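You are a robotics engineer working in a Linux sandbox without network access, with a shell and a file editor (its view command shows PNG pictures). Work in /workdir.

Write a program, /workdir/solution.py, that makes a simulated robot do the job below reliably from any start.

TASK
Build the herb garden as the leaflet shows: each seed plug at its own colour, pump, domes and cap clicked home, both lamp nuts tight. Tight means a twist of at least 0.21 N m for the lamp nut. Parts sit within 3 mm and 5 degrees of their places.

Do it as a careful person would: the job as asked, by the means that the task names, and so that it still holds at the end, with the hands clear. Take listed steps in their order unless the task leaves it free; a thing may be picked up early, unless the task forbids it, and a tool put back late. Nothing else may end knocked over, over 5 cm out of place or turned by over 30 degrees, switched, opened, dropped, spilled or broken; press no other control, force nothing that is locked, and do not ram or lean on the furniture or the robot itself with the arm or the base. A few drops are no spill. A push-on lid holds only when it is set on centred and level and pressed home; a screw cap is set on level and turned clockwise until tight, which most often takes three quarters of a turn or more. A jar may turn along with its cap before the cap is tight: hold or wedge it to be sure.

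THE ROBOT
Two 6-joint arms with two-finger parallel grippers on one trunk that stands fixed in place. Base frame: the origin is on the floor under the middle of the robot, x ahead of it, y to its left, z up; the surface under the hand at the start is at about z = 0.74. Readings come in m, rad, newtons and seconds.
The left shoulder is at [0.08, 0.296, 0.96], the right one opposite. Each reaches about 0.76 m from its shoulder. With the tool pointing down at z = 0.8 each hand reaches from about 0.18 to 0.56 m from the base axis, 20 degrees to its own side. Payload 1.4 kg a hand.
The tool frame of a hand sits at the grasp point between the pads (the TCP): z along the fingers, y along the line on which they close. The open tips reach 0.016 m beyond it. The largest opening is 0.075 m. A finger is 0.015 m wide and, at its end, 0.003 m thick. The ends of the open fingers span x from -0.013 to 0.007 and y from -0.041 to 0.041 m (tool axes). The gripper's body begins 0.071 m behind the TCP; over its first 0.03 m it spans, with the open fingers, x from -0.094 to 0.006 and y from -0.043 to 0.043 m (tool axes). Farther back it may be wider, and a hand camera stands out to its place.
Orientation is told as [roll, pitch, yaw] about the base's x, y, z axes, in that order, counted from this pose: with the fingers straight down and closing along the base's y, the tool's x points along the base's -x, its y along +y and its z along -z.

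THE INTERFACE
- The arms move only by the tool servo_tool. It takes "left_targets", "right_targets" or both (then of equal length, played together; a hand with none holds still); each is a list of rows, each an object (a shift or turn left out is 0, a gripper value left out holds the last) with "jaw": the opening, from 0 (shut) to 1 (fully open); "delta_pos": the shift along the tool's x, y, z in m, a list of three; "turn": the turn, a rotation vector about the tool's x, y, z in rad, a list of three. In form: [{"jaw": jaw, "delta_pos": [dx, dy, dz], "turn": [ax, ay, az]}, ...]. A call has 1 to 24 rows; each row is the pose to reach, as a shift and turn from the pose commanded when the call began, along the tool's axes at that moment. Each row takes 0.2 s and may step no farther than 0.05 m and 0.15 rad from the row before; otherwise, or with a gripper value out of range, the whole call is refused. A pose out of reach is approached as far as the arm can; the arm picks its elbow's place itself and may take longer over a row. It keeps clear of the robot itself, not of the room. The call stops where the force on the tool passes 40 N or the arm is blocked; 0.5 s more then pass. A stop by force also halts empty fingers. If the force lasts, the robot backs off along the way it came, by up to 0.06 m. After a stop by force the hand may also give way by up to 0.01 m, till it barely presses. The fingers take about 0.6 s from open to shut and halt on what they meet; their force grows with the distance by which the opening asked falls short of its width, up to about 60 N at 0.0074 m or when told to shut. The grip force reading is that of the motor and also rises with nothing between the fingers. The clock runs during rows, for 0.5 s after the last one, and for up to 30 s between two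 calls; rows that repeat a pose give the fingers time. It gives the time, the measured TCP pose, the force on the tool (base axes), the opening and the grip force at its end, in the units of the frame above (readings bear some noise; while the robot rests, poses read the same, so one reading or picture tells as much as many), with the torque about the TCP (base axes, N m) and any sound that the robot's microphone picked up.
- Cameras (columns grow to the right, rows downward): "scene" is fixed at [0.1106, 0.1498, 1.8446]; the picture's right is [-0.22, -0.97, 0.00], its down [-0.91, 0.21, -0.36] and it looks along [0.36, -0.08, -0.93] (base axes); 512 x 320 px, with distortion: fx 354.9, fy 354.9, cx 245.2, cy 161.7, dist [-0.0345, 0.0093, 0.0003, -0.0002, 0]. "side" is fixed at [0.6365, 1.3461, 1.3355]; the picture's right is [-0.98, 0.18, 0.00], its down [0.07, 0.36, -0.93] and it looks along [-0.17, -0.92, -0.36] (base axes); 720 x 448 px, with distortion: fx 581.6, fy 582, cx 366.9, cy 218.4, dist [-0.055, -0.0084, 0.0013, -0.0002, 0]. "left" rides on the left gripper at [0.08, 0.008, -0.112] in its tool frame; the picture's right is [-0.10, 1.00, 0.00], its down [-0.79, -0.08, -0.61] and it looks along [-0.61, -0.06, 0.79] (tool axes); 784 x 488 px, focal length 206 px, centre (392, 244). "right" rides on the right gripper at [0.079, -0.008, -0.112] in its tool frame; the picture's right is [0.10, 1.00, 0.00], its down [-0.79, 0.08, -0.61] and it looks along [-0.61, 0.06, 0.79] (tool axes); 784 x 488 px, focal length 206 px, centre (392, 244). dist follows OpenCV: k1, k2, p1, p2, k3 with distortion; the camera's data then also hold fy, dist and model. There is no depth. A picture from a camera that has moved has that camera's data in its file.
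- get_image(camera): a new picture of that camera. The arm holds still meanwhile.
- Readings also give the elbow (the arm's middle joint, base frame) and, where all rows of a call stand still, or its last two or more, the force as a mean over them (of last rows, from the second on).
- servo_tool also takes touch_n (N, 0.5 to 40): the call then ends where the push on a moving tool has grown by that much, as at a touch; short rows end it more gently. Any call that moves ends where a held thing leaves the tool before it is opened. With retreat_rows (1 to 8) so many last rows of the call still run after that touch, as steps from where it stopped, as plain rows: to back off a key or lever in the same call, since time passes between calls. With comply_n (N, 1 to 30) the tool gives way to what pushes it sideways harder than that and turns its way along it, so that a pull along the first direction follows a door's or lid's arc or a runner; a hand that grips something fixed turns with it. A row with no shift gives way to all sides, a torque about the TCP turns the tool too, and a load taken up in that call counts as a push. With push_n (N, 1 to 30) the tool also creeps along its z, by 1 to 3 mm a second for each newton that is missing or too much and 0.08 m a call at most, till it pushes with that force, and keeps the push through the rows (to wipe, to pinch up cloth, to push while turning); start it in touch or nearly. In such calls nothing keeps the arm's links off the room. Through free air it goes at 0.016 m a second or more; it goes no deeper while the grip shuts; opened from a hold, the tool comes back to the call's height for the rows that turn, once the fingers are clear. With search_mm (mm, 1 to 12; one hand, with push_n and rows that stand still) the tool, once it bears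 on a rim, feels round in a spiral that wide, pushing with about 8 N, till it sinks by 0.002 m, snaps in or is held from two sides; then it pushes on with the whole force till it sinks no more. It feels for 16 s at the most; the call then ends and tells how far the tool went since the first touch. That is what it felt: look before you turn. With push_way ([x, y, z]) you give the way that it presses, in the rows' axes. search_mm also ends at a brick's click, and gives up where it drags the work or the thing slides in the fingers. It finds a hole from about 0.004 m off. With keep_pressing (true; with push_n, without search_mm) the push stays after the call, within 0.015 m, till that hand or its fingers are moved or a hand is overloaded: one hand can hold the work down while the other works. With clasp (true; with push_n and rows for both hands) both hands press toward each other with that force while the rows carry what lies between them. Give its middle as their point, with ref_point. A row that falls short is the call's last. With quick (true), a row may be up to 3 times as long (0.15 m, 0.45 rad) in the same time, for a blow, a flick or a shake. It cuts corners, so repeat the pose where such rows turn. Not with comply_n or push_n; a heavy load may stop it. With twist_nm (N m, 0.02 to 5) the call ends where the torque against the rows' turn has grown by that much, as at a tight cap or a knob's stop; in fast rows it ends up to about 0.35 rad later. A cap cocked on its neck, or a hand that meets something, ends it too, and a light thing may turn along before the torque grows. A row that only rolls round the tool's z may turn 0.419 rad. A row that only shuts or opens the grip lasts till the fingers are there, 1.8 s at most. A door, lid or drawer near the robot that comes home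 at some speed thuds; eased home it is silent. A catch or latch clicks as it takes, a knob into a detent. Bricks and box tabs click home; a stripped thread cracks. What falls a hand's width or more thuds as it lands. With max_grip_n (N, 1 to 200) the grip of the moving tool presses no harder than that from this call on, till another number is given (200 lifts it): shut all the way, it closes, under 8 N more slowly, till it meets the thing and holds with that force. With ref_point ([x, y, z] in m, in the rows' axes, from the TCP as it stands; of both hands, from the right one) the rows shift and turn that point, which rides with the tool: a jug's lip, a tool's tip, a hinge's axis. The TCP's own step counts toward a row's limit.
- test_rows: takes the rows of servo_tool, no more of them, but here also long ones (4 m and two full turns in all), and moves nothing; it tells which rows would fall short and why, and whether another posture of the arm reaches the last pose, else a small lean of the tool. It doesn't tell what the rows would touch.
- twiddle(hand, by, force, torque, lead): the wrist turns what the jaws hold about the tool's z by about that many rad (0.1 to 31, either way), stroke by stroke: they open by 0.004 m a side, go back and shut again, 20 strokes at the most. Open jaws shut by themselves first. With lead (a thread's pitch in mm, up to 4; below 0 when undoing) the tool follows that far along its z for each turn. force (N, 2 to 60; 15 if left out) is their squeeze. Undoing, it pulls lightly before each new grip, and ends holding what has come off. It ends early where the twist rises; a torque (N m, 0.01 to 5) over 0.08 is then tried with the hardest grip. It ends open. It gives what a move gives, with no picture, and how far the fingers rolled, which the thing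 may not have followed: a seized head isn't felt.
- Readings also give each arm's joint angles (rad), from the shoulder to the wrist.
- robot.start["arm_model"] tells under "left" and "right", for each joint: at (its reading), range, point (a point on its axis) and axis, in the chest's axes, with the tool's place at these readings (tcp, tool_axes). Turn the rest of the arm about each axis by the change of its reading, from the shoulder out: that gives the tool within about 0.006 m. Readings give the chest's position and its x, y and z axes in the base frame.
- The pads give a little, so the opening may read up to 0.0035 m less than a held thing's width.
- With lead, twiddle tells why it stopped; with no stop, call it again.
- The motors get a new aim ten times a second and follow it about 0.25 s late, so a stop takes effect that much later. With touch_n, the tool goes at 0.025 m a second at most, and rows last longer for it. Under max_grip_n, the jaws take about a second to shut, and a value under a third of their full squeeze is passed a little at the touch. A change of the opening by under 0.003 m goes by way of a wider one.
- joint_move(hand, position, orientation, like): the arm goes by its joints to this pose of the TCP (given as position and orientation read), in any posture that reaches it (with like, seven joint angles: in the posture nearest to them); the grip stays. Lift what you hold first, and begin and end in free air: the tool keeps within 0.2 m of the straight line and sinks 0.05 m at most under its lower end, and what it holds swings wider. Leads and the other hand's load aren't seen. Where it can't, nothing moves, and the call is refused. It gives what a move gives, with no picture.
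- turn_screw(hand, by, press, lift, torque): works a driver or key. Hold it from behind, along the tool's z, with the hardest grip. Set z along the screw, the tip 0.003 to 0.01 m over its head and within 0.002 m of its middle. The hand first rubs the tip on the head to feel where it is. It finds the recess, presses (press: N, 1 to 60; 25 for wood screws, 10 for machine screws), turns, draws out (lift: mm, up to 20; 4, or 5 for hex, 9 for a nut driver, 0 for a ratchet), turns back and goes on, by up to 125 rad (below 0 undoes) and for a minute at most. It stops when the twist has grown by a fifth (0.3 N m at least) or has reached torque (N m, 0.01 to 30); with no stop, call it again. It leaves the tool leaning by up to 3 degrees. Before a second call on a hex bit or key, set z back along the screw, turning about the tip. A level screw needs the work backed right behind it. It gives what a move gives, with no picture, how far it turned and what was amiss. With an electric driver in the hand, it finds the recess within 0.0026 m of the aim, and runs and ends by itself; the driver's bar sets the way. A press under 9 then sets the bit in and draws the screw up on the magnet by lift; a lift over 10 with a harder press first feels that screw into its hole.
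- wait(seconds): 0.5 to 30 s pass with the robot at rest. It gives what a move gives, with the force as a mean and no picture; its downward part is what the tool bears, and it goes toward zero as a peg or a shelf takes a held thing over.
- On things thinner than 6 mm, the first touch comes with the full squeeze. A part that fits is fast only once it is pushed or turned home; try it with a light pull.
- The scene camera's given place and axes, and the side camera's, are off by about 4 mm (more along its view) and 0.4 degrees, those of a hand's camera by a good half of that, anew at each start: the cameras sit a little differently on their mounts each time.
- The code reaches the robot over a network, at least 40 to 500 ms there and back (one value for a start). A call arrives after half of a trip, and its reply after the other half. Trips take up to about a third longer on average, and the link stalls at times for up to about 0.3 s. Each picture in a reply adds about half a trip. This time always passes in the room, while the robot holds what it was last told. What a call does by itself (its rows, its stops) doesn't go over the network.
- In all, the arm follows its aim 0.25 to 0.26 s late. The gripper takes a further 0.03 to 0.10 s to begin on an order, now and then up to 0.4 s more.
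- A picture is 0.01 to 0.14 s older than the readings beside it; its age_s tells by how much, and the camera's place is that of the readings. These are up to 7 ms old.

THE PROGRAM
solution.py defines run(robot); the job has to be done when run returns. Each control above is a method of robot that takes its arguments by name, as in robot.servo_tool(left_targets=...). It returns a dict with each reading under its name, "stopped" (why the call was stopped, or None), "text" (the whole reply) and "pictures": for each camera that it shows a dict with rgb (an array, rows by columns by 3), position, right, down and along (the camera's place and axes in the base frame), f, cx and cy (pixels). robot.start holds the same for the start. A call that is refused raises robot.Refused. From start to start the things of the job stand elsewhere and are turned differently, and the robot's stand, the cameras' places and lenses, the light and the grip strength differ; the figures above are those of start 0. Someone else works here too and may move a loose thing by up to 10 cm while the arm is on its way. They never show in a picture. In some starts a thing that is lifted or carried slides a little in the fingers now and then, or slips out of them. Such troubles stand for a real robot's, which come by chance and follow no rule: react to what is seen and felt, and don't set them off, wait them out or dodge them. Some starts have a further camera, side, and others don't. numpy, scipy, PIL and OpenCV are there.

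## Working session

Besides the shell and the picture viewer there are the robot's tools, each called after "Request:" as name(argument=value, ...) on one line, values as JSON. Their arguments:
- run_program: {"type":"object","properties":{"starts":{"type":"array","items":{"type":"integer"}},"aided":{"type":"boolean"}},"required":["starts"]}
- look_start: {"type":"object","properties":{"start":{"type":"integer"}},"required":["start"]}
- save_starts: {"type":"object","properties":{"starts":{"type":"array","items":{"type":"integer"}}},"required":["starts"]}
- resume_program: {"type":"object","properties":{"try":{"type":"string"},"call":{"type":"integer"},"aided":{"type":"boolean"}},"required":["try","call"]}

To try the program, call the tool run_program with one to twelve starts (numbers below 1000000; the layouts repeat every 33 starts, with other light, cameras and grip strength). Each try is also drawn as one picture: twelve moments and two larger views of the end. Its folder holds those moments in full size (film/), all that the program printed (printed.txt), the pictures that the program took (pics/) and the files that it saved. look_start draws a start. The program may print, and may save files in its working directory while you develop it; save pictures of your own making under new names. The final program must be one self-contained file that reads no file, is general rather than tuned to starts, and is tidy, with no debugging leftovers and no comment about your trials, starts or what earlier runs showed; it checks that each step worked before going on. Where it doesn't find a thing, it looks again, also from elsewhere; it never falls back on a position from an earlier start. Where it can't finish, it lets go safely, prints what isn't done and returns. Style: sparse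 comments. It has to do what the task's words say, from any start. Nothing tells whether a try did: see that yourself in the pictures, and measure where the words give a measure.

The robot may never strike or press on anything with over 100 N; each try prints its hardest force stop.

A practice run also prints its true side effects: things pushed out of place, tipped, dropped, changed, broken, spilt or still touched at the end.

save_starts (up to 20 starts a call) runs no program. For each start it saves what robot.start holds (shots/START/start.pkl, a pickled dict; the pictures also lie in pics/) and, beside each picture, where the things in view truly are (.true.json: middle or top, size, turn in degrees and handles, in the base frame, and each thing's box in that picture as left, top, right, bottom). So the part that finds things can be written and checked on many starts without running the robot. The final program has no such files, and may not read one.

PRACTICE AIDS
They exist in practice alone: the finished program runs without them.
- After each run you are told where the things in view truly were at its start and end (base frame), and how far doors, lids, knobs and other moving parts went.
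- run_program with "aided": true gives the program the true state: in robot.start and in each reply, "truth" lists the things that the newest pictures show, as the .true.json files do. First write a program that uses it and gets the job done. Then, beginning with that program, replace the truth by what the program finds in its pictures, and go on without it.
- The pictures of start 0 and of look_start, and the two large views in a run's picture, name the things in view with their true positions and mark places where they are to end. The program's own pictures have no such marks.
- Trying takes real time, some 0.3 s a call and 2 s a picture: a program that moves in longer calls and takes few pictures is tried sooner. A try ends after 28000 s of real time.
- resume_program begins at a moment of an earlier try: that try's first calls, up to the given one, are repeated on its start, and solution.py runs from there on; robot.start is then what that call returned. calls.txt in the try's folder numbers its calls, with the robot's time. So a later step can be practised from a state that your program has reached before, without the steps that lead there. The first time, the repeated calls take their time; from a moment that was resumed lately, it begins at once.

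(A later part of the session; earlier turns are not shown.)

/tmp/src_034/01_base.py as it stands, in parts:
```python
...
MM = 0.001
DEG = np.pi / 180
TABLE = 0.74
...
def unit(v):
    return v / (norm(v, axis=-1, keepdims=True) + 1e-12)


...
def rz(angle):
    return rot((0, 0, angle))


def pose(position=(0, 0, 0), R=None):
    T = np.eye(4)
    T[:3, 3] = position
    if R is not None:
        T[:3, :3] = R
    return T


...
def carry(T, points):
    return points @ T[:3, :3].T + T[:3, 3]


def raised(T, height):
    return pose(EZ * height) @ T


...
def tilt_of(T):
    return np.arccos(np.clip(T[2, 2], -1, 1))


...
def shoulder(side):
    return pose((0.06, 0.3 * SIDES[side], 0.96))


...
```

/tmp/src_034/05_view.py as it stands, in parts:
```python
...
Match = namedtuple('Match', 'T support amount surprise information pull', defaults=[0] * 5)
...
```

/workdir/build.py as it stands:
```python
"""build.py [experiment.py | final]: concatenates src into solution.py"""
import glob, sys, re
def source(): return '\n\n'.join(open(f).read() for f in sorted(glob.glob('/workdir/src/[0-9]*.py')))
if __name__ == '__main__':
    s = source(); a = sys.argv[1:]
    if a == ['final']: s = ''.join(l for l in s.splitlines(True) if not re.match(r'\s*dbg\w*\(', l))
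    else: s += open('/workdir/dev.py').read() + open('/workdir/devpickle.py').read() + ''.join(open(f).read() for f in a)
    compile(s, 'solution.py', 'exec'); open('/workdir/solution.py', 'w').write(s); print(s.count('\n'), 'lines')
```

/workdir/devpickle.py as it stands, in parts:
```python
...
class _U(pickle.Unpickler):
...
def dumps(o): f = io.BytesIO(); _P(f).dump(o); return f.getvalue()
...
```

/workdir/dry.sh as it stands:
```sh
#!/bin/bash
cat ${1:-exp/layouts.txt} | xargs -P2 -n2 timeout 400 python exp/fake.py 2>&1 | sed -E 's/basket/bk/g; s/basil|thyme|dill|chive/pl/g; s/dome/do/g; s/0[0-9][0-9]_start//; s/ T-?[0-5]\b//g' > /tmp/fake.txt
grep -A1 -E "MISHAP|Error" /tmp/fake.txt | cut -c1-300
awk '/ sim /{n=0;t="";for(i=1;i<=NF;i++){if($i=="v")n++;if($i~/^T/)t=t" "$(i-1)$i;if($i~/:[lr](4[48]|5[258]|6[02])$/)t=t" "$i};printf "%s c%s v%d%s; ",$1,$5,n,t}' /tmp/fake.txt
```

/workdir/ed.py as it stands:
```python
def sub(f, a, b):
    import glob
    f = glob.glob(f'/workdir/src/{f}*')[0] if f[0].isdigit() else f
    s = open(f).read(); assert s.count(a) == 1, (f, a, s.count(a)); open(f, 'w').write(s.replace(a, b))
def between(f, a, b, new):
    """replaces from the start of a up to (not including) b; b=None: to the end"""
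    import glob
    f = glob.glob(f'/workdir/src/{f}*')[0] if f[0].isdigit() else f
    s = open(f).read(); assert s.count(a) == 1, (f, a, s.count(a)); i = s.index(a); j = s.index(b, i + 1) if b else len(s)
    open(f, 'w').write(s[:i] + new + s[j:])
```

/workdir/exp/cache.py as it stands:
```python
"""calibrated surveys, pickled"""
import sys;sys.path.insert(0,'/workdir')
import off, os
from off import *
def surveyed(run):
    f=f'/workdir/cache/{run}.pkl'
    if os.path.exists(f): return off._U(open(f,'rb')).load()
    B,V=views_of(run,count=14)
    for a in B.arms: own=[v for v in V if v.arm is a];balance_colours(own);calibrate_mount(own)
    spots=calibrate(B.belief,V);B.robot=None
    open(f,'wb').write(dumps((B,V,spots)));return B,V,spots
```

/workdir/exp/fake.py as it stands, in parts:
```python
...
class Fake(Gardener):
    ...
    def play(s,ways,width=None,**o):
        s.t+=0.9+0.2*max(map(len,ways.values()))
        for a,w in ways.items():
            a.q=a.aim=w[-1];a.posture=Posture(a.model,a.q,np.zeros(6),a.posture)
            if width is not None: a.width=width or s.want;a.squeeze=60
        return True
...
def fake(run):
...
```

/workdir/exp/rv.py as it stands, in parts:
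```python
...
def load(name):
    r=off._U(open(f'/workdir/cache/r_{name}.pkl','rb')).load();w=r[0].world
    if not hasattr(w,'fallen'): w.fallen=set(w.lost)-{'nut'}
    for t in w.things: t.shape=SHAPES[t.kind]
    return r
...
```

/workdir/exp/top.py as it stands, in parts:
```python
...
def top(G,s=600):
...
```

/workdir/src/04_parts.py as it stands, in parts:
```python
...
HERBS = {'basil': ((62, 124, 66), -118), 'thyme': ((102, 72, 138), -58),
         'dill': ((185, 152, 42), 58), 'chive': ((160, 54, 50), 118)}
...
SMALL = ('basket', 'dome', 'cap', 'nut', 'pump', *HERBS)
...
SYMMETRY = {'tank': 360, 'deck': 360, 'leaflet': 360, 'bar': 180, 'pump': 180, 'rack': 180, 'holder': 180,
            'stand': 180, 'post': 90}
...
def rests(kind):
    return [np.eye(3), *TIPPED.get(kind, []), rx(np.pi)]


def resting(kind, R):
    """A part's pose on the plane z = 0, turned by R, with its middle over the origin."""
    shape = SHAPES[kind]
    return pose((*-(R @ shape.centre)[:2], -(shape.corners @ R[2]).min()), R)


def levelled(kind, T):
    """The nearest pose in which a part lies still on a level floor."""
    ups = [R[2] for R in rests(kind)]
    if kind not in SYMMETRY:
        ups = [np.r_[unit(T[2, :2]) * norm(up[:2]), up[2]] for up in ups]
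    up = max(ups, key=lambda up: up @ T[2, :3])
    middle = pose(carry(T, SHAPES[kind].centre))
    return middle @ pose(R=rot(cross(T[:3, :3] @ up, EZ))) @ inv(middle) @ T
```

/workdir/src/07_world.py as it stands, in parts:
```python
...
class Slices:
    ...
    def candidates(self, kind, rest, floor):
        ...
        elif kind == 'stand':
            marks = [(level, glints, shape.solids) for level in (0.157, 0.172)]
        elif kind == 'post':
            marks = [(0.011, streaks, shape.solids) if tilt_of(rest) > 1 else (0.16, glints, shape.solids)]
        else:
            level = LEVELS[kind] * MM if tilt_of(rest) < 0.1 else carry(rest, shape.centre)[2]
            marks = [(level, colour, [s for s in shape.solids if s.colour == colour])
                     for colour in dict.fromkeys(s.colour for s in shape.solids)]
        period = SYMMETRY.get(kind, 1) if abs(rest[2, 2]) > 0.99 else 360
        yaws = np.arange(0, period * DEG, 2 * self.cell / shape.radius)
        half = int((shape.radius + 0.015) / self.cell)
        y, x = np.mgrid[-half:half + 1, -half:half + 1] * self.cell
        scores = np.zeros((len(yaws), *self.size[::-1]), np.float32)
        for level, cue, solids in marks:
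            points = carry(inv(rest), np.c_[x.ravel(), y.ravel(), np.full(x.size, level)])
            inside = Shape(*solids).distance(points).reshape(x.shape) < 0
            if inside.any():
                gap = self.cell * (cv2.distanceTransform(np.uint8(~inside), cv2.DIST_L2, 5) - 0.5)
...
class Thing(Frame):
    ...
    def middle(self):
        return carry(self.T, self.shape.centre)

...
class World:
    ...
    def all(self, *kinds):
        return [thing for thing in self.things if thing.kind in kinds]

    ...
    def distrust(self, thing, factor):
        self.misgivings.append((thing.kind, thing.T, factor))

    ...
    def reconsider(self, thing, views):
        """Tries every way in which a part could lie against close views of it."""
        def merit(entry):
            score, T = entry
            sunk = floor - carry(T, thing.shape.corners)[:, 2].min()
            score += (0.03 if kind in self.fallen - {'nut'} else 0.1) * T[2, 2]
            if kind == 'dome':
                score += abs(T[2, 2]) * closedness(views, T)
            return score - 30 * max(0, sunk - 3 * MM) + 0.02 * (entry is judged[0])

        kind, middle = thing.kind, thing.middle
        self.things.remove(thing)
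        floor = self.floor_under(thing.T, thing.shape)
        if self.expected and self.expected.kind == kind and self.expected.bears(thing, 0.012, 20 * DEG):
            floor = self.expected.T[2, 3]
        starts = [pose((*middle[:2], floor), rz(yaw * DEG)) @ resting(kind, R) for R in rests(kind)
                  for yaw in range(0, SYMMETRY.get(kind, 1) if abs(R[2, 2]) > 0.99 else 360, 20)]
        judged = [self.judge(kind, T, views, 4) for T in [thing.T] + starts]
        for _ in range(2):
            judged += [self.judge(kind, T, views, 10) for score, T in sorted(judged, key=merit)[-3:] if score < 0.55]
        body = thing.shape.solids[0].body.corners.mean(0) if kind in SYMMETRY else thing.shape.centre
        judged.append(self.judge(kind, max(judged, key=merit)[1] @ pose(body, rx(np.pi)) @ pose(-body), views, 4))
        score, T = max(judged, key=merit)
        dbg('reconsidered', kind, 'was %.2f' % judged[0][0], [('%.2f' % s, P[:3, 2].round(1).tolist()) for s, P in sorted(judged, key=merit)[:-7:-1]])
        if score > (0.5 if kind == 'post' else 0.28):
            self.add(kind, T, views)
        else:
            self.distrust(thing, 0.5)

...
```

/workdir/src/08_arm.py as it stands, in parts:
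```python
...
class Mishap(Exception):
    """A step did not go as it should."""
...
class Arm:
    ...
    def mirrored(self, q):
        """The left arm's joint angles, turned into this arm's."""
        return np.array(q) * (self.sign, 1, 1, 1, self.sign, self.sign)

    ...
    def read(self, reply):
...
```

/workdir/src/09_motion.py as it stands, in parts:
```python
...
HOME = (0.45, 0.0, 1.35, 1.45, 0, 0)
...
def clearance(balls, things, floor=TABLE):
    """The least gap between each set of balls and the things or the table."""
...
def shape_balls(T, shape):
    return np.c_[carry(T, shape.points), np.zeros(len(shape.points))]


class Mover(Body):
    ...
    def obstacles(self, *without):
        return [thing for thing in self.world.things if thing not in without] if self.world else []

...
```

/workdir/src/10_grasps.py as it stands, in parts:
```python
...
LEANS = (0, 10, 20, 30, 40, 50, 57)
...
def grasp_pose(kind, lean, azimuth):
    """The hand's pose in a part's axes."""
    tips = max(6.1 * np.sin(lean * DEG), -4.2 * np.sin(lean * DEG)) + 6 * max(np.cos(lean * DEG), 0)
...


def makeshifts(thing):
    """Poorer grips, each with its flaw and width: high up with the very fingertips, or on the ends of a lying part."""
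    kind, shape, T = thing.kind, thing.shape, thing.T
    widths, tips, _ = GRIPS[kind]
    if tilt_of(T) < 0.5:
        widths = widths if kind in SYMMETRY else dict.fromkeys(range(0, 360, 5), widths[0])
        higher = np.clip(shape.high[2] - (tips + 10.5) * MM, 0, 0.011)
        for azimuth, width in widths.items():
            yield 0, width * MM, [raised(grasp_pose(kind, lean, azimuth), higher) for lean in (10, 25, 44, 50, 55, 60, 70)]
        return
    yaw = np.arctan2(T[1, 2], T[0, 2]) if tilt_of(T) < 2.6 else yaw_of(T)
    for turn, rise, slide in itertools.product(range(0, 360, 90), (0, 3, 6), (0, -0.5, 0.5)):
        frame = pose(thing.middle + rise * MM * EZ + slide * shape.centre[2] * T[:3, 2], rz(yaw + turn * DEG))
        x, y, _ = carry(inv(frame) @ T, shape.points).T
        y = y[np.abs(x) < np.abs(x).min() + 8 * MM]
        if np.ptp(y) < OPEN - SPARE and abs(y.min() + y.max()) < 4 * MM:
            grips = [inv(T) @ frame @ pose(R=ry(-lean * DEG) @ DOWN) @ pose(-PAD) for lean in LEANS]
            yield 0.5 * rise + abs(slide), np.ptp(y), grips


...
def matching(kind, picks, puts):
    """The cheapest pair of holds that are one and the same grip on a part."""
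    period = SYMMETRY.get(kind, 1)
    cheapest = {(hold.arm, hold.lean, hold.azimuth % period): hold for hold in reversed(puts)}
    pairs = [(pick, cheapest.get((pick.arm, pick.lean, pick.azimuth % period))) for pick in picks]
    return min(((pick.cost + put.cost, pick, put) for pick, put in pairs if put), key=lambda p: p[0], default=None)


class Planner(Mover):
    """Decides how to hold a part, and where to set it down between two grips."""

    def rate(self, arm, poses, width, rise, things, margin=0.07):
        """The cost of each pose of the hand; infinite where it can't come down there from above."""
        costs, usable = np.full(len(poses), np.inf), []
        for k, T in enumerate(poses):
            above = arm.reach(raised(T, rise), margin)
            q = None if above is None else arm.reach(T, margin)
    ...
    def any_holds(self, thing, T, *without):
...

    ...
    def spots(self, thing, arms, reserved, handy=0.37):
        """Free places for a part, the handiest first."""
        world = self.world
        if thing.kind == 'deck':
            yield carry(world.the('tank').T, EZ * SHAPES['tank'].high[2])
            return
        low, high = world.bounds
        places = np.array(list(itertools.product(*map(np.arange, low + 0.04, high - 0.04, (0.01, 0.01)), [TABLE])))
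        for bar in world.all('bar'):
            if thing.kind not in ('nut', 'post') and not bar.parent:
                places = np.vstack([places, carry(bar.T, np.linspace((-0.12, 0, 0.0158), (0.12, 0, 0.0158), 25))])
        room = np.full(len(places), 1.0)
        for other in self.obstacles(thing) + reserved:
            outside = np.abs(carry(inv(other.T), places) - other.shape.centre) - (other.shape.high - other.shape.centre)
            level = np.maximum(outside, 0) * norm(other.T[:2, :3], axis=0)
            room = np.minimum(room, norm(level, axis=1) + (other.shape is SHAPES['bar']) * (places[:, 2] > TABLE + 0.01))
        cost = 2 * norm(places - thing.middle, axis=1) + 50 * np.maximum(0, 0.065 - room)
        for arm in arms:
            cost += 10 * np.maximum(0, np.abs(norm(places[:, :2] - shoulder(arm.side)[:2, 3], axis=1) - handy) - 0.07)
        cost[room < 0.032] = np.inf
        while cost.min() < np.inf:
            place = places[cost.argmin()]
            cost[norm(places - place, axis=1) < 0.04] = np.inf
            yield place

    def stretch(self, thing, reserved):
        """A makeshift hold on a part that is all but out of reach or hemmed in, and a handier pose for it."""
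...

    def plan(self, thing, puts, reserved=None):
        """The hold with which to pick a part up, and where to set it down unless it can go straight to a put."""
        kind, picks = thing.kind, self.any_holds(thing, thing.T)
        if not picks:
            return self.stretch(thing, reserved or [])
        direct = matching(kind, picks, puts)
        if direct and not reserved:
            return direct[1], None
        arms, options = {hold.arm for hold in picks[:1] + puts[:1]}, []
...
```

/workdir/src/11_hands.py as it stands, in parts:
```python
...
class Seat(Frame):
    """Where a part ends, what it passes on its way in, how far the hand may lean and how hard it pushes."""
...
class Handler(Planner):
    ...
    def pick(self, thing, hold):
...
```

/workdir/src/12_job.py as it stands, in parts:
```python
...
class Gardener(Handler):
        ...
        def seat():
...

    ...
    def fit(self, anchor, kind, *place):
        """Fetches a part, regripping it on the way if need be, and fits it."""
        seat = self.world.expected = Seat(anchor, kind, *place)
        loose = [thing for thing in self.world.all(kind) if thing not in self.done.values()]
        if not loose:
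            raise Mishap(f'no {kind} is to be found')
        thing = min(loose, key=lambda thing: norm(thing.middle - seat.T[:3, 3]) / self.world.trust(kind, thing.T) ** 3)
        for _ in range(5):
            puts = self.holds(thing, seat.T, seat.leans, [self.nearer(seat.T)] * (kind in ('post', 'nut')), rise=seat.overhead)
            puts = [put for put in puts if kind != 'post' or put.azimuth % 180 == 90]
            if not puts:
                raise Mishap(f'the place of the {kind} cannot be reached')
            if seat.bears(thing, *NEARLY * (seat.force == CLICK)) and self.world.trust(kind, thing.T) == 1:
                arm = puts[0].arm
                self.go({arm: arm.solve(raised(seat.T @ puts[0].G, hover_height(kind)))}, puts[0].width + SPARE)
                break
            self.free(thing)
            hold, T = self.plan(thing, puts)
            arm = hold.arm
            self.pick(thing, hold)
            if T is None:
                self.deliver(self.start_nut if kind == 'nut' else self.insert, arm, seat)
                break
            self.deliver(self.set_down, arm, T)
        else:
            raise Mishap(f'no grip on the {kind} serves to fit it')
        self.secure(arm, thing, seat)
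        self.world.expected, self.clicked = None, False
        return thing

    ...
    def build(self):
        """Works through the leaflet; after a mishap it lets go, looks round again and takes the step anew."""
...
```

View /workdir/v/a.png

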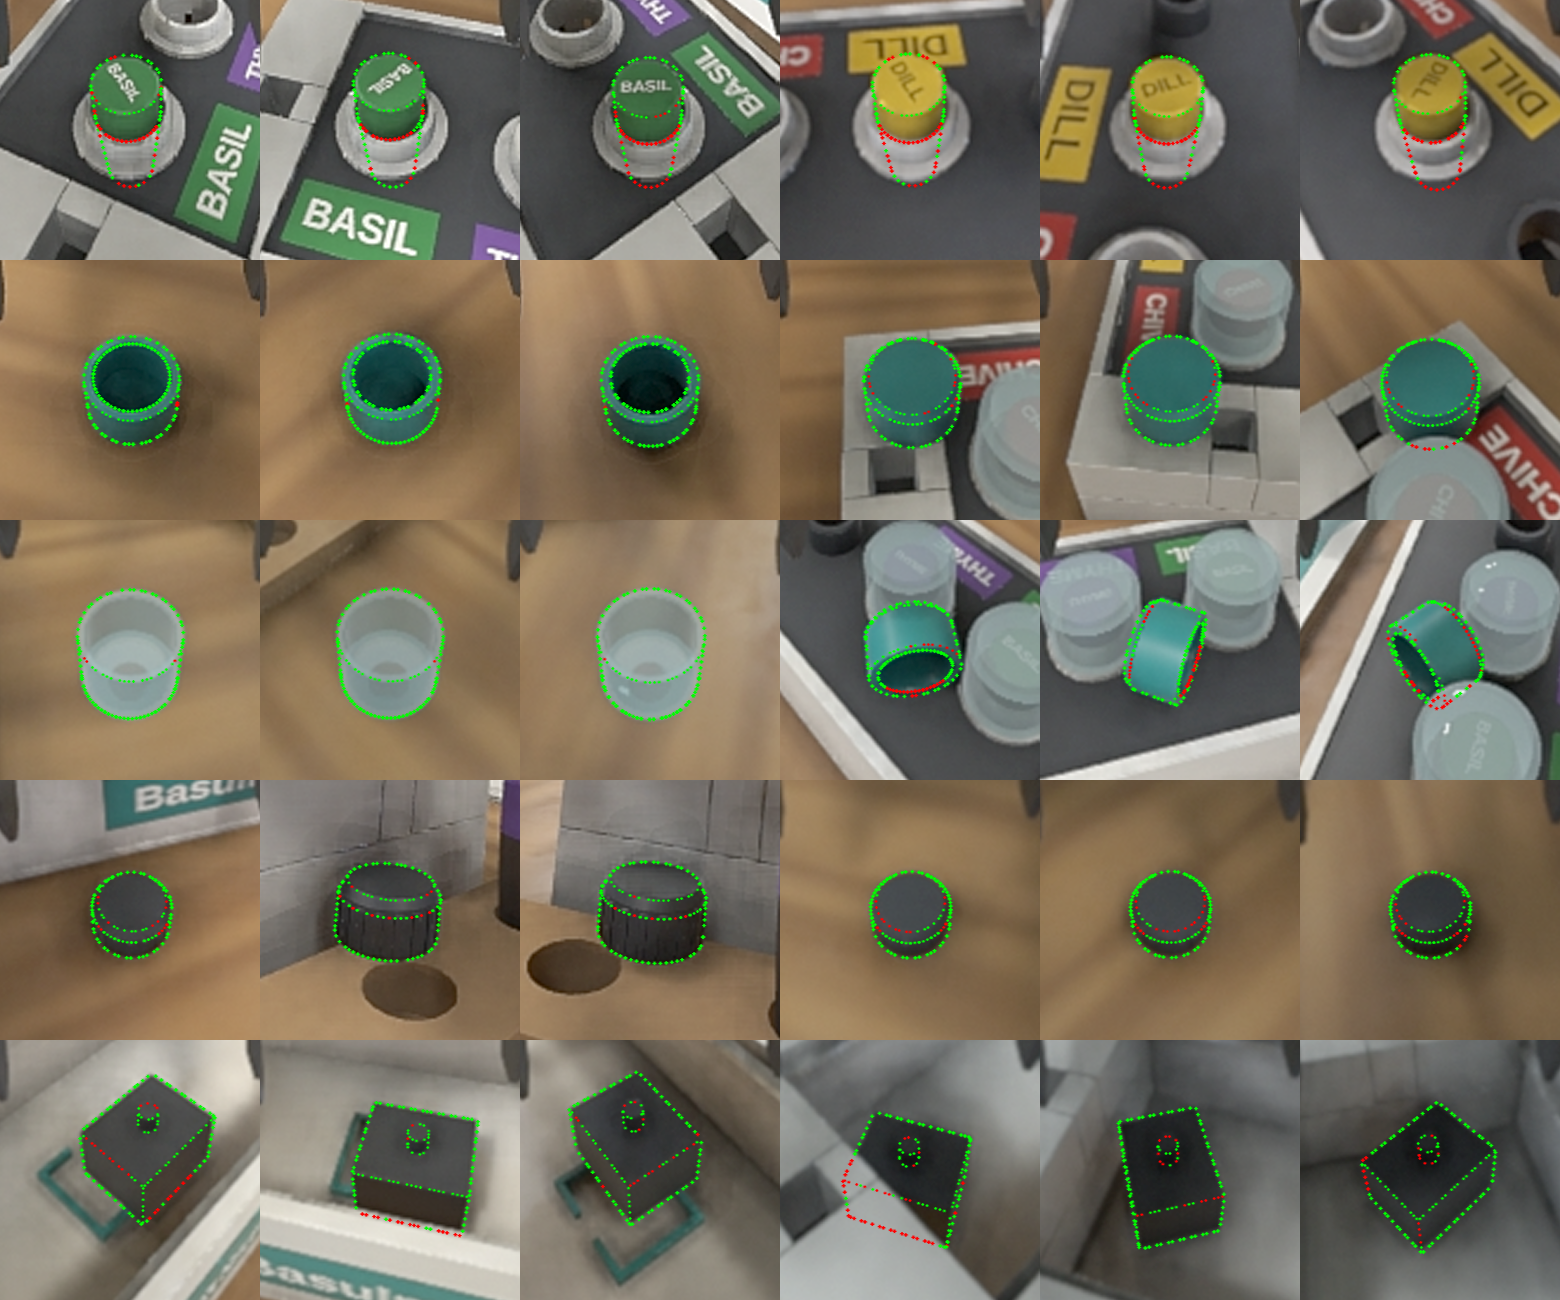

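```bash
cd /workdir && cat > t_.py <<'E'
from ed import *
sub('10',"""            yield 0, width * MM, [raised(grasp_pose(kind, lean, azimuth), higher) for lean in (10, 25, 44, 50, 55, 60, 70)]
""","""            yield 0, width * MM, [raised(grasp_pose(kind, lean, azimuth), higher) for lean in (10, 25, 44, 50, 55, 60, 70)]
        for azimuth in range(0, 360, 30) if kind == 'pump' else ():
            yield 2, 7.2 * MM, [raised(grasp_pose(kind, lean, azimuth), 0.018) for lean in LEANS[:3]]
""")
E
python t_.py; python build.py; grep -n -A3 "def laden" src/08_arm.py; cat > exp/fuzz2.py <<'E'
"""fuzz2.py [-v] SEED...: dry runs in which parts come to lie tipped or upside down on the table"""
import sys;sys.path[:0]=['/workdir','/workdir/exp']
from fake import *
runs=open('/workdir/exp/layouts.txt').read().split()
class Fuzz(Fake):
    def fit(s,anchor,kind,*place):
        if kind in SMALL and s.rng.random()<{'cap':1,'pump':1,'nut':.5}.get(kind,0.25):
            keep=dumps(s);seat=Seat(anchor,kind,*place)
            loose=[t for t in s.world.all(kind) if t not in s.done.values()];t=min(loose,key=lambda t:norm(t.middle-seat.T[:3,3]));T0=t.T
            for _ in range(200):
                a=s.rng.random();p=(a*T0+(1-a)*seat.T)[:2,3]+s.rng.normal(size=2)*0.04;Rs=rests(kind)[1:];R=Rs[s.rng.integers(len(Rs))]
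                T=pose((*p,TABLE))@resting(kind,rz(s.rng.uniform(0,7))@R)
                if (p>s.world.bounds[0]+0.02).all() and clearance(shape_balls(T,t.shape),s.obstacles(t),0)>0.002: break
            t.parent,t.local=None,T;n=len(LOG)
            for o in loose:
                if o is not t: s.world.distrust(o,0.01)
            try: r=super().fit(anchor,kind,*place);res='ok'
            except Mishap as e:
                res=f'FAIL {e}';t.parent,t.local=None,T0
                for arm in s.arms: arm.held=None;s.play({arm:[arm.mirrored(HOME)]})
                s.world.misgivings=[];r=super().fit(anchor,kind,*place)
            s.world.misgivings=[]
            print(s.seed,'plug' if kind in HERBS else kind,round(tilt_of(T)/DEG),res,'|',sum(l[0]=='pick' for l in LOG[n:]),p.round(2),'gap %.0f'%(clearance(shape_balls(T,t.shape),s.obstacles(t),0)/MM),flush=True);return r
        return super().fit(anchor,kind,*place)
v='-v' in sys.argv
for seed in [int(a) for a in sys.argv[1:] if a!='-v']:
    run=runs[seed%len(runs)];LOG=[];off.dbg=lambda *a:(LOG.append(a),v and a[0][0]!=' ' and print(*a));off.fit=fit;G=fake(run);off.fit=lambda v,T,*a:Match(raised(T,0.005),1);dumps=lambda s:0
    G.__class__=Fuzz;G.rng=np.random.default_rng(seed);G.seed=seed
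    try: G.build()
    except Mishap as e: print(seed,'END',e)
E
seq 0 33 | timeout 570 xargs -P2 -n2 timeout 300 python exp/fuzz2.py > /tmp/fuzz2.txt 2>&1; cut -d'|' -f1 /tmp/fuzz2.txt | cut -d' ' -f2- | sort | uniq -c
```

```text
2782 lines
59:    def laden(self):
60-        """Whether the part that it took is still between the fingers."""
61-        return self.held and self.width > 4 * MM
62-
      6 basket 180 FAIL there is no place to set the basket down 
      3 basket 76 ok 
      2 cap 180 FAIL no grip on the cap serves to fit it 
      3 cap 180 ok 
      1 cap 90 FAIL the cap cannot be gripped where it is 
      3 cap 90 ok 
      1 dome 180 FAIL there is no place to set the dome down 
      2 dome 180 ok 
      1 dome 90 FAIL the dome cannot be gripped where it is 
      1 dome 90 ok 
      4 nut 180 FAIL there is no place to set the nut down 
      4 nut 90 ok 
      3 plug 180 FAIL no grip on the basil serves to fit it 
      1 plug 180 FAIL no grip on the chive serves to fit it 
      2 plug 180 FAIL no grip on the dill serves to fit it 
      2 plug 180 FAIL no grip on the thyme serves to fit it 
      2 plug 180 FAIL there is no place to set the basil down 
      4 plug 86 ok 
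      2 pump 180 FAIL no grip on the pump serves to fit it 
      2 pump 180 FAIL the pump cannot be gripped where it is 
      1 pump 90 FAIL no grip on the pump serves to fit it 
      3 pump 90 FAIL the pump cannot be gripped where it is 
      1 pump 90 FAIL there is no place to set the pump down 
      3 pump 90 ok 
```

```bash
cd /workdir && grep pump /tmp/fuzz2.txt; cat > t_.py <<'E'
from ed import *
sub('04',"""    ups = [R[2] for R in rests(kind)]
    if kind not in SYMMETRY:
        ups = [np.r_[unit(T[2, :2]) * norm(up[:2]), up[2]] for up in ups]
""","""    ups = [R[2] @ rz(turn * DEG) for R in rests(kind) for turn in range(0, 360, SYMMETRY.get(kind, 1))]
""")
sub('04',"""def resting(kind, R):""","""def period(kind, R):
    \"\"\"The turn about the vertical (degrees) after which a part that is turned by R looks the same.\"\"\"
    return SYMMETRY.get(kind, 1) if abs(R[2, 2]) > 0.99 else 360


def placements(kind, place, turns, step):
    return [pose(place, rz(yaw * DEG)) @ resting(kind, R) for R in turns for yaw in range(0, period(kind, R), step)]


def resting(kind, R):""")
sub('07',"""        period = SYMMETRY.get(kind, 1) if abs(rest[2, 2]) > 0.99 else 360
        yaws = np.arange(0, period * DEG, 2 * self.cell / shape.radius)""","""        yaws = np.arange(0, period(kind, rest) * DEG, 2 * self.cell / shape.radius)""")
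sub('07',"""        starts = [pose((*middle[:2], floor), rz(yaw * DEG)) @ resting(kind, R) for R in rests(kind)
                  for yaw in range(0, SYMMETRY.get(kind, 1) if abs(R[2, 2]) > 0.99 else 360, 20)]
""","""        starts = placements(kind, (*middle[:2], floor), rests(kind), 20)
""")
sub('10',"""    period = SYMMETRY.get(kind, 1)
    cheapest = {(hold.arm, hold.lean, hold.azimuth % period): hold for hold in reversed(puts)}
    pairs = [(pick, cheapest.get((pick.arm, pick.lean, pick.azimuth % period))) for pick in picks]
""","""    def grip(hold):
        return hold.arm, hold.lean, hold.azimuth % SYMMETRY.get(kind, 1)

    cheapest = {grip(put): put for put in sorted(puts, key=lambda put: -put.cost)}
    pairs = [(pick, cheapest.get(grip(pick))) for pick in picks]
""")
s=open('src/10_grasps.py').read()
i=s.index("    def plan(self, thing")
s=s[:i]+'''    def stations(self, thing, place, turns):
        """Each pose in which a part could be set down at a place, with the holds on it there."""
        on_table = place[2] < TABLE + 0.01
        return [(T, self.any_holds(thing, T)) for T in placements(thing.kind, place, turns if on_table else turns[:1], 30)]

    def plan(self, thing, puts, reserved=()):
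        """The hold with which to pick a part up, and where to set it down unless it can go straight to a put."""
        kind, picks = thing.kind, self.any_holds(thing, thing.T)
        if not picks:
            return self.stretch(thing, reserved)
        direct = matching(kind, picks, puts)
        if direct and not reserved:
            return direct[1], None
        arms, options = list(dict.fromkeys(hold.arm for hold in picks[:1] + puts[:1])), []
        for place in itertools.islice(self.spots(thing, arms, reserved), 25 if tilt_of(thing.T) < 0.5 else 5):
            options += handovers(kind, picks, leading_to(kind, self.stations(thing, place, rests(kind)[:1]), puts))
            if len(options) >= 3:
                break
        if not options and tilt_of(thing.T) > 0.5:
            places = [place for near in [arms] + [[arm] for arm in arms[:-1]] for handy in (0.3, 0.42, 0.54)
                      for place in itertools.islice(self.spots(thing, near, reserved, handy), 2)]
            turns = [R for R in rests(kind) if tilt_of(R) < tilt_of(thing.T) + 0.8]
            stations = [station for place in places for station in self.stations(thing, place, turns)]
            onward = puts
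            for _ in range(5):
                useful = leading_to(kind, stations, onward)
                options = options or sorted(handovers(kind, picks, useful), key=lambda option: option[0])
                onward = puts + [hold for _, holds in useful for hold in holds]
        if options:
            return options[np.argmin([cost + 0.3 * k for k, (cost, _, _) in enumerate(options)])][1:]
        if reserved and puts:
            return self.plan(thing, [], reserved)
        self.world.distrust(thing, 0.9)
        raise Mishap(f'there is no place to set the {kind} down')
'''
s=s.replace('''class Planner(Mover):''','''def leading_to(kind, stations, puts):
    """The stations from which a part can go on to one of the puts, with the cost of that added to their holds."""
    return [(T, [hold._replace(cost=hold.cost + pair[0]) for hold in holds])
            for T, holds in stations if (pair := matching(kind, holds, puts or holds))]


def handovers(kind, picks, stations):
    """The cost, the pick and the pose for each station to which one of the picks can bring a part."""
    return [(*pair[:2], T) for T, holds in stations if (pair := matching(kind, picks, holds))]


class Planner(Mover):''')
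s=s.replace("for other in self.obstacles(thing) + reserved:","for other in (*self.obstacles(thing), *reserved):")
open('src/10_grasps.py','w').write(s)
sub('12',"""        for _ in range(5):
            puts = self.holds""","""        for _ in range(7):
            puts = self.holds""")
E
cp /tmp/fake.txt /tmp/fake0.txt; python t_.py && python build.py && grep -n "def tilt_of" -A2 src/01_base.py; ./dry.sh; echo; diff <(sort /tmp/fake0.txt | sed -E 's/ sim.*cpu [0-9]+//') <(sort /tmp/fake.txt| sed -E 's/ sim.*cpu [0-9]+//') | grep -c '^>'
```

```text
2 pump 180 FAIL no grip on the pump serves to fit it | 6 [0.53 0.08] gap 5
0 pump 180 FAIL no grip on the pump serves to fit it | 6 [0.46 0.02] gap -0
1 pump 90 FAIL the pump cannot be gripped where it is | 1 [ 0.44 -0.  ] gap 0
3 pump 180 FAIL the pump cannot be gripped where it is | 1 [0.34 0.13] gap 3
4 pump 90 ok | 4 [ 0.35 -0.03] gap -6
6 pump 180 FAIL the pump cannot be gripped where it is | 1 [0.32 0.02] gap 6
7 pump 90 ok | 3 [0.52 0.03] gap 20
8 pump 90 FAIL no grip on the pump serves to fit it | 6 [ 0.52 -0.05] gap 30
9 pump 90 FAIL the pump cannot be gripped where it is | 1 [0.35 0.13] gap 7
5 pump 90 FAIL the pump cannot be gripped where it is | 1 [0.51 0.  ] gap 4
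10 pump 90 FAIL there is no place to set the pump down | 1 [0.48 0.09] gap 0
12 pump 90 ok | 3 [0.27 0.05] gap 8
2802 lines
94:def tilt_of(T):
95-    return np.arccos(np.clip(T[2, 2], -1, 1))
96-
10 c17 v8; 4 c15 v6; 0 c22 v10; 1 c18 v8; 21 c19 v7; 3 c23 v10; 8 c24 v9 pl:r70T-8 T-8T-12; 35 c19 v9; 71 c18 v6 deck:l10T-6; 72 c15 v8; 106 c17 v9 nut:l20T-6; 108 c15 v7 do:r20T-7; 110 c17 v6; 111 c14 v7 nut:r10T-7; 112 c19 v9; 113 c16 v9; 114 c19 v9; 115 c18 v7; 116 c19 v10 do:r40T-8; 117 c18 v8 vT-6; 118 c15 v6; 119 c17 v7; 121 c18 v9; 122 c17 v8 do:r10T-6; 123 c19 v10 do:r10T-9; 124 c15 v9; 125 c18 v9; 126 c21 v10 nut:l20T-6 T-6T-17; 127 c17 v8 do:r20T-8; 128 c14 v6 vT-6; 129 c16 v6; 130 c20 v7 deck:l10T-6; 131 c13 v8; 178 c20 v9; 
32
```

```bash
cd /workdir && cat > exp/fuzz2.py <<'E'
"""fuzz2.py KIND[,KIND] SEED...: dry runs in which parts come to lie tipped or upside down"""
import sys;sys.path[:0]=['/workdir','/workdir/exp']
from fake import *
import io
runs=open('/workdir/exp/layouts.txt').read().split()
class Done(Exception): pass
class Fuzz(Fake):
    def fit(s,anchor,kind,*place):
        if kind in TODO:
            TODO.remove(kind);s.__class__=Gardener;keep=dumps((s,anchor));s.__class__=Fuzz
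            for k in range(N):
                G,an=off._U(io.BytesIO(keep)).load();G.__class__=Fake;seat=Seat(an,kind,*place);rng=np.random.default_rng(seed*100+k)
                loose=[t for t in G.world.all(kind) if t not in G.done.values()];t=min(loose,key=lambda t:norm(t.middle-seat.T[:3,3]));T0=t.T
                for _ in range(2000):
                    a=rng.random();p=(a*T0+(1-a)*seat.T)[:2,3]+rng.normal(size=2)*0.05;Rs=rests(kind)[:-1] if kind=='pump' else rests(kind)[1:];R=Rs[rng.integers(len(Rs))]
                    inside=kind=='pump' and (abs(carry(inv(an.T),np.r_[p,0])[:2])<(0.14,0.045)).all()
                    T=pose((*p,TABLE+0.007*inside))@resting(kind,rz(rng.uniform(0,7))@R)
                    gap=clearance(shape_balls(raised(T,0.012*inside),t.shape),G.obstacles(t),0)
                    if (p>G.world.bounds[0]+0.02).all() and gap>0.002: break
                t.parent,t.local=None,T;n=len(LOG);t0=time.process_time()
                for o in loose:
                    if o is not t: G.world.distrust(o,0.01)
                if K is not None and K!=k: continue
                try: G.fit(an,kind,*place);res='ok'
                except Mishap as e: res=f'FAIL {e}'
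                if K is not None: [print(*l) for l in LOG[n:] if l[0][0]!=' '];G.__class__=Gardener;open('/workdir/cache/r_fuzz.pkl','wb').write(dumps((G,t)))
                print(f'{seed}.{k}',kind,'in'*bool(inside),round(tilt_of(T)/DEG),res,'|',sum(l[0]=='pick' for l in LOG[n:]),p.round(2),'gap %.0f cpu %.0f'%(gap/MM,time.process_time()-t0),flush=True)
            if not TODO: raise Done
        return super().fit(anchor,kind,*place)
N=int(os.environ.get('N',4))
for a in sys.argv[2:]:
    seed=int(a.split('.')[0]);K=int(a.split('.')[1]) if '.' in a else None;TODO=sys.argv[1].split(',')
    run=runs[seed%len(runs)];LOG=[];off.dbg=lambda *a:LOG.append(a);off.fit=fit;G=fake(run);off.fit=lambda v,T,*a:Match(raised(T,0.005),1)
    G.__class__=Fuzz
    try: G.build()
    except Done: pass
    except Mishap as e: print(seed,'END',e)
E
seq 0 19 | timeout 570 xargs -P2 -n2 timeout 300 python exp/fuzz2.py pump > /tmp/fuzz2.txt 2>&1; cut -d'|' -f1 /tmp/fuzz2.txt | cut -d' ' -f2- | sort | uniq -c; grep FAIL /tmp/fuzz2.txt | cut -c1-120
```

```text
      6 pump  0 ok 
      1 pump  90 FAIL the pump cannot be gripped where it is 
      2 pump  90 ok 
     17 pump in 0 ok 
      5 pump in 90 FAIL the pump cannot be gripped where it is 
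      9 pump in 90 FAIL there is no place to set the pump down 
     40 pump in 90 ok 
0.1 pump in 90 FAIL the pump cannot be gripped where it is | 0 [0.45 0.09] gap 2 cpu 0
1.0 pump in 90 FAIL there is no place to set the pump down | 0 [ 0.4  -0.02] gap 6 cpu 3
2.2 pump in 90 FAIL there is no place to set the pump down | 0 [0.43 0.13] gap 12 cpu 2
2.3 pump in 90 FAIL the pump cannot be gripped where it is | 0 [0.47 0.18] gap 6 cpu 0
1.3 pump in 90 FAIL the pump cannot be gripped where it is | 0 [ 0.4  -0.05] gap 6 cpu 0
4.0 pump in 90 FAIL there is no place to set the pump down | 1 [ 0.44 -0.06] gap 12 cpu 6
4.2 pump in 90 FAIL the pump cannot be gripped where it is | 0 [0.41 0.12] gap 4 cpu 0
6.0 pump in 90 FAIL the pump cannot be gripped where it is | 0 [ 0.39 -0.01] gap 5 cpu 0
6.3 pump  90 FAIL the pump cannot be gripped where it is | 0 [0.32 0.11] gap 12 cpu 0
7.0 pump in 90 FAIL there is no place to set the pump down | 0 [0.41 0.06] gap 12 cpu 3
12.1 pump in 90 FAIL there is no place to set the pump down | 0 [ 0.45 -0.05] gap 6 cpu 3
16.1 pump in 90 FAIL there is no place to set the pump down | 0 [0.49 0.15] gap 6 cpu 2
15.1 pump in 90 FAIL there is no place to set the pump down | 0 [0.49 0.01] gap 3 cpu 3
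15.2 pump in 90 FAIL there is no place to set the pump down | 0 [ 0.48 -0.05] gap 12 cpu 3
18.2 pump in 90 FAIL there is no place to set the pump down | 0 [0.5  0.06] gap 12 cpu 2
```

```bash
cd /workdir && cat > t_.py <<'E'
import sys;sys.path[:0]=['/workdir/exp']
from rv import *
G,t=load('fuzz')
f=lambda hs:sorted({(h.arm.side[0],h.azimuth,h.lean) for h in hs})
print(t.T.round(2)[:3],f(G.any_holds(t,t.T)))
seat=G.world.expected;puts=G.holds(t,seat.T,seat.leans,rise=seat.overhead);print(f(puts),puts[0].arm.side)
E
for a in 2.2 7.0; do timeout 100 python exp/fuzz2.py pump $a; timeout 100 python t_.py; done
```

```text
2.2 pump in 90 FAIL there is no place to set the pump down | 0 [0.43 0.13] gap 12 cpu 2
[[ 0.08 -0.    1.    0.41]
 [ 1.    0.   -0.08  0.13]
 [ 0.    1.    0.    0.76]] [('l', 270, 100), ('l', 270, 110), ('l', 270, 120), ('r', 270, 120)]
[('l', 0, 0), ('l', 0, 10), ('l', 0, 20), ('l', 90, 10), ('l', 90, 20), ('r', 90, 20), ('r', 180, 20)] left
7.0 pump in 90 FAIL there is no place to set the pump down | 0 [0.41 0.06] gap 12 cpu 4
[[-0.    0.52 -0.85  0.42]
 [-0.   -0.85 -0.52  0.07]
 [-1.    0.    0.    0.77]] [('l', 180, 280), ('r', 180, 280)]
[('l', 0, 0), ('l', 0, 10), ('l', 0, 20), ('l', 90, 10), ('l', 90, 20), ('r', 90, 10), ('r', 90, 20), ('r', 180, 10), ('r', 180, 20)] left
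```

```bash
cd /workdir && cat > t_.py <<'E'
import sys;sys.path[:0]=['/workdir/exp']
from rv import *
G,t=load('fuzz');print(G.world.bounds)
for r in (0.17,0.2,0.23,0.26,0.3,0.34,0.38,0.42,0.46,0.5,0.54,0.6):
    p=shoulder('left')[:3,3]*(1,1,0)+(r,0,TABLE);out=[]
    for lean in (-50,-45,-40,-35,-30,-20,40,45,50,55,57,60):
        c=G.rate(G.left,[pose(p)@grasp_pose('pump',lean,az) for az in range(0,360,10)],0.05,0.036,[])
        out.append(f'{lean}:{(c<np.inf).sum()}')
    print(r,*out)
E
timeout 100 python t_.py
```

```text
[[ 0.2582 -0.59  ]
 [ 0.925   0.56  ]]
0.17 -50:0 -45:0 -40:15 -35:15 -30:15 -20:13 40:0 45:0 50:0 55:0 57:0 60:0
0.2 -50:0 -45:0 -40:19 -35:19 -30:19 -20:20 40:2 45:0 50:0 55:0 57:0 60:0
0.23 -50:0 -45:0 -40:21 -35:23 -30:23 -20:23 40:5 45:4 50:2 55:2 57:1 60:0
0.26 -50:0 -45:0 -40:25 -35:25 -30:25 -20:27 40:9 45:8 50:6 55:4 57:4 60:0
0.3 -50:0 -45:0 -40:20 -35:27 -30:27 -20:26 40:19 45:14 50:12 55:9 57:8 60:0
0.34 -50:0 -45:0 -40:16 -35:19 -30:21 -20:25 40:19 45:18 50:17 55:17 57:16 60:0
0.38 -50:0 -45:0 -40:13 -35:15 -30:16 -20:25 40:19 45:19 50:18 55:17 57:17 60:0
0.42 -50:0 -45:0 -40:10 -35:12 -30:12 -20:16 40:19 45:19 50:18 55:17 57:17 60:0
0.46 -50:0 -45:0 -40:8 -35:10 -30:10 -20:12 40:19 45:19 50:19 55:17 57:17 60:0
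0.5 -50:0 -45:0 -40:6 -35:6 -30:8 -20:8 40:19 45:19 50:18 55:17 57:17 60:0
0.54 -50:0 -45:0 -40:4 -35:4 -30:4 -20:3 40:15 45:15 50:15 55:15 57:15 60:0
0.6 -50:0 -45:0 -40:1 -35:1 -30:0 -20:0 40:11 45:11 50:13 55:13 57:13 60:0
```

```bash
cd /workdir && timeout 100 python exp/fuzz2.py pump 2.2; cat > t_.py <<'E'
import sys;sys.path[:0]=['/workdir/exp']
from rv import *
from top import top
G,t=load('fuzz')
f=lambda hs:' '.join(f'{a}{z}/{l}' for a,z,l in sorted({(h.arm.side[0],h.azimuth%180,h.lean) for h in hs if h.lean<80}))
for handy in (0.3,0.42,0.54):
  for p in itertools.islice(G.spots(t,[G.left],(),handy),2):
    print(handy,p)
    for R in rests('pump')[:3]: print('   ',f([h for T,hs in G.stations(t,p,[R]) for h in hs]))
cv2.imwrite('v/b.png',top(G))
E
timeout 100 python t_.py | cut -c1-200
```

```text
2.2 pump in 90 FAIL there is no place to set the pump down | 0 [0.43 0.13] gap 12 cpu 2
0.3 [0.3185 0.1016 0.7558]
    l0/-38 l0/0 l0/10 l0/20 l0/30 l0/40 l0/50 l0/57 l0/63 l90/-38 l90/0 l90/10 l90/20 l90/30 l90/40 l90/50 l90/57 l90/63 r0/0 r0/10 r0/20 r0/30 r0/40 r0/50 r0/57 r90/0 r90/10 r90/20 r90/30 r90/40 r90/
    l0/-45 l0/-38 l0/50 l0/57 l0/63 l0/70 r0/-45 r0/-38
    l90/-45 l90/-38 l90/50 l90/57 l90/63 l90/70 r90/-45 r90/-38
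0.3 [0.3159 0.0617 0.7558]
    l0/0 l0/10 l0/20 l0/30 l0/40 l0/50 l0/57 l0/63 l90/0 l90/10 l90/20 l90/30 l90/40 l90/50 l90/57 l90/63 r0/0 r0/10 r0/20 r0/30 r0/40 r0/50 r0/57 r90/0 r90/10 r90/20 r90/30 r90/40 r90/50 r90/57
    l0/-45 l0/-38 l0/70 r0/-45 r0/-38 r0/70
    l90/-45 l90/-38 l90/70 r90/-45 r90/-38 r90/70
0.42 [0.3159 0.0617 0.7558]
    l0/0 l0/10 l0/20 l0/30 l0/40 l0/50 l0/57 l0/63 l90/0 l90/10 l90/20 l90/30 l90/40 l90/50 l90/57 l90/63 r0/0 r0/10 r0/20 r0/30 r0/40 r0/50 r0/57 r90/0 r90/10 r90/20 r90/30 r90/40 r90/50 r90/57
    l0/-45 l0/-38 l0/70 r0/-45 r0/-38 r0/70
    l90/-45 l90/-38 l90/70 r90/-45 r90/-38 r90/70
0.42 [0.3133 0.0218 0.7558]
    l0/0 l0/10 l0/20 l0/30 l0/40 l0/50 l0/57 l0/63 l90/0 l90/10 l90/20 l90/30 l90/40 l90/50 l90/57 l90/63 r0/0 r0/10 r0/20 r0/30 r0/40 r0/50 r90/0 r90/10 r90/20 r90/30 r90/40 r90/50
    l0/-45 l0/-38 r0/-45 r0/-38 r0/57 r0/63 r0/70
    l90/-45 l90/-38 r90/-45 r90/-38 r90/57 r90/63 r90/70
0.54 [0.57 0.13 0.74]
    l0/-38 l0/20 l0/30 l0/40 l0/50 l0/57 l90/-38 l90/20 l90/30 l90/40 l90/50 l90/57
    l0/-45 l0/-38 l0/50 l0/57 l0/63 l0/70
    l90/-45 l90/-38 l90/50 l90/57 l90/63 l90/70
0.54 [0.57 0.09 0.74]
    l0/-38 l0/20 l0/30 l0/40 l0/50 l0/57 l90/-38 l90/20 l90/30 l90/40 l90/50 l90/57 r0/50 r90/50
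    l0/-45 l0/-38 l0/50 l0/57 l0/63 r0/-45
    l90/-45 l90/-38 l90/50 l90/57 l90/63 r90/-45
```

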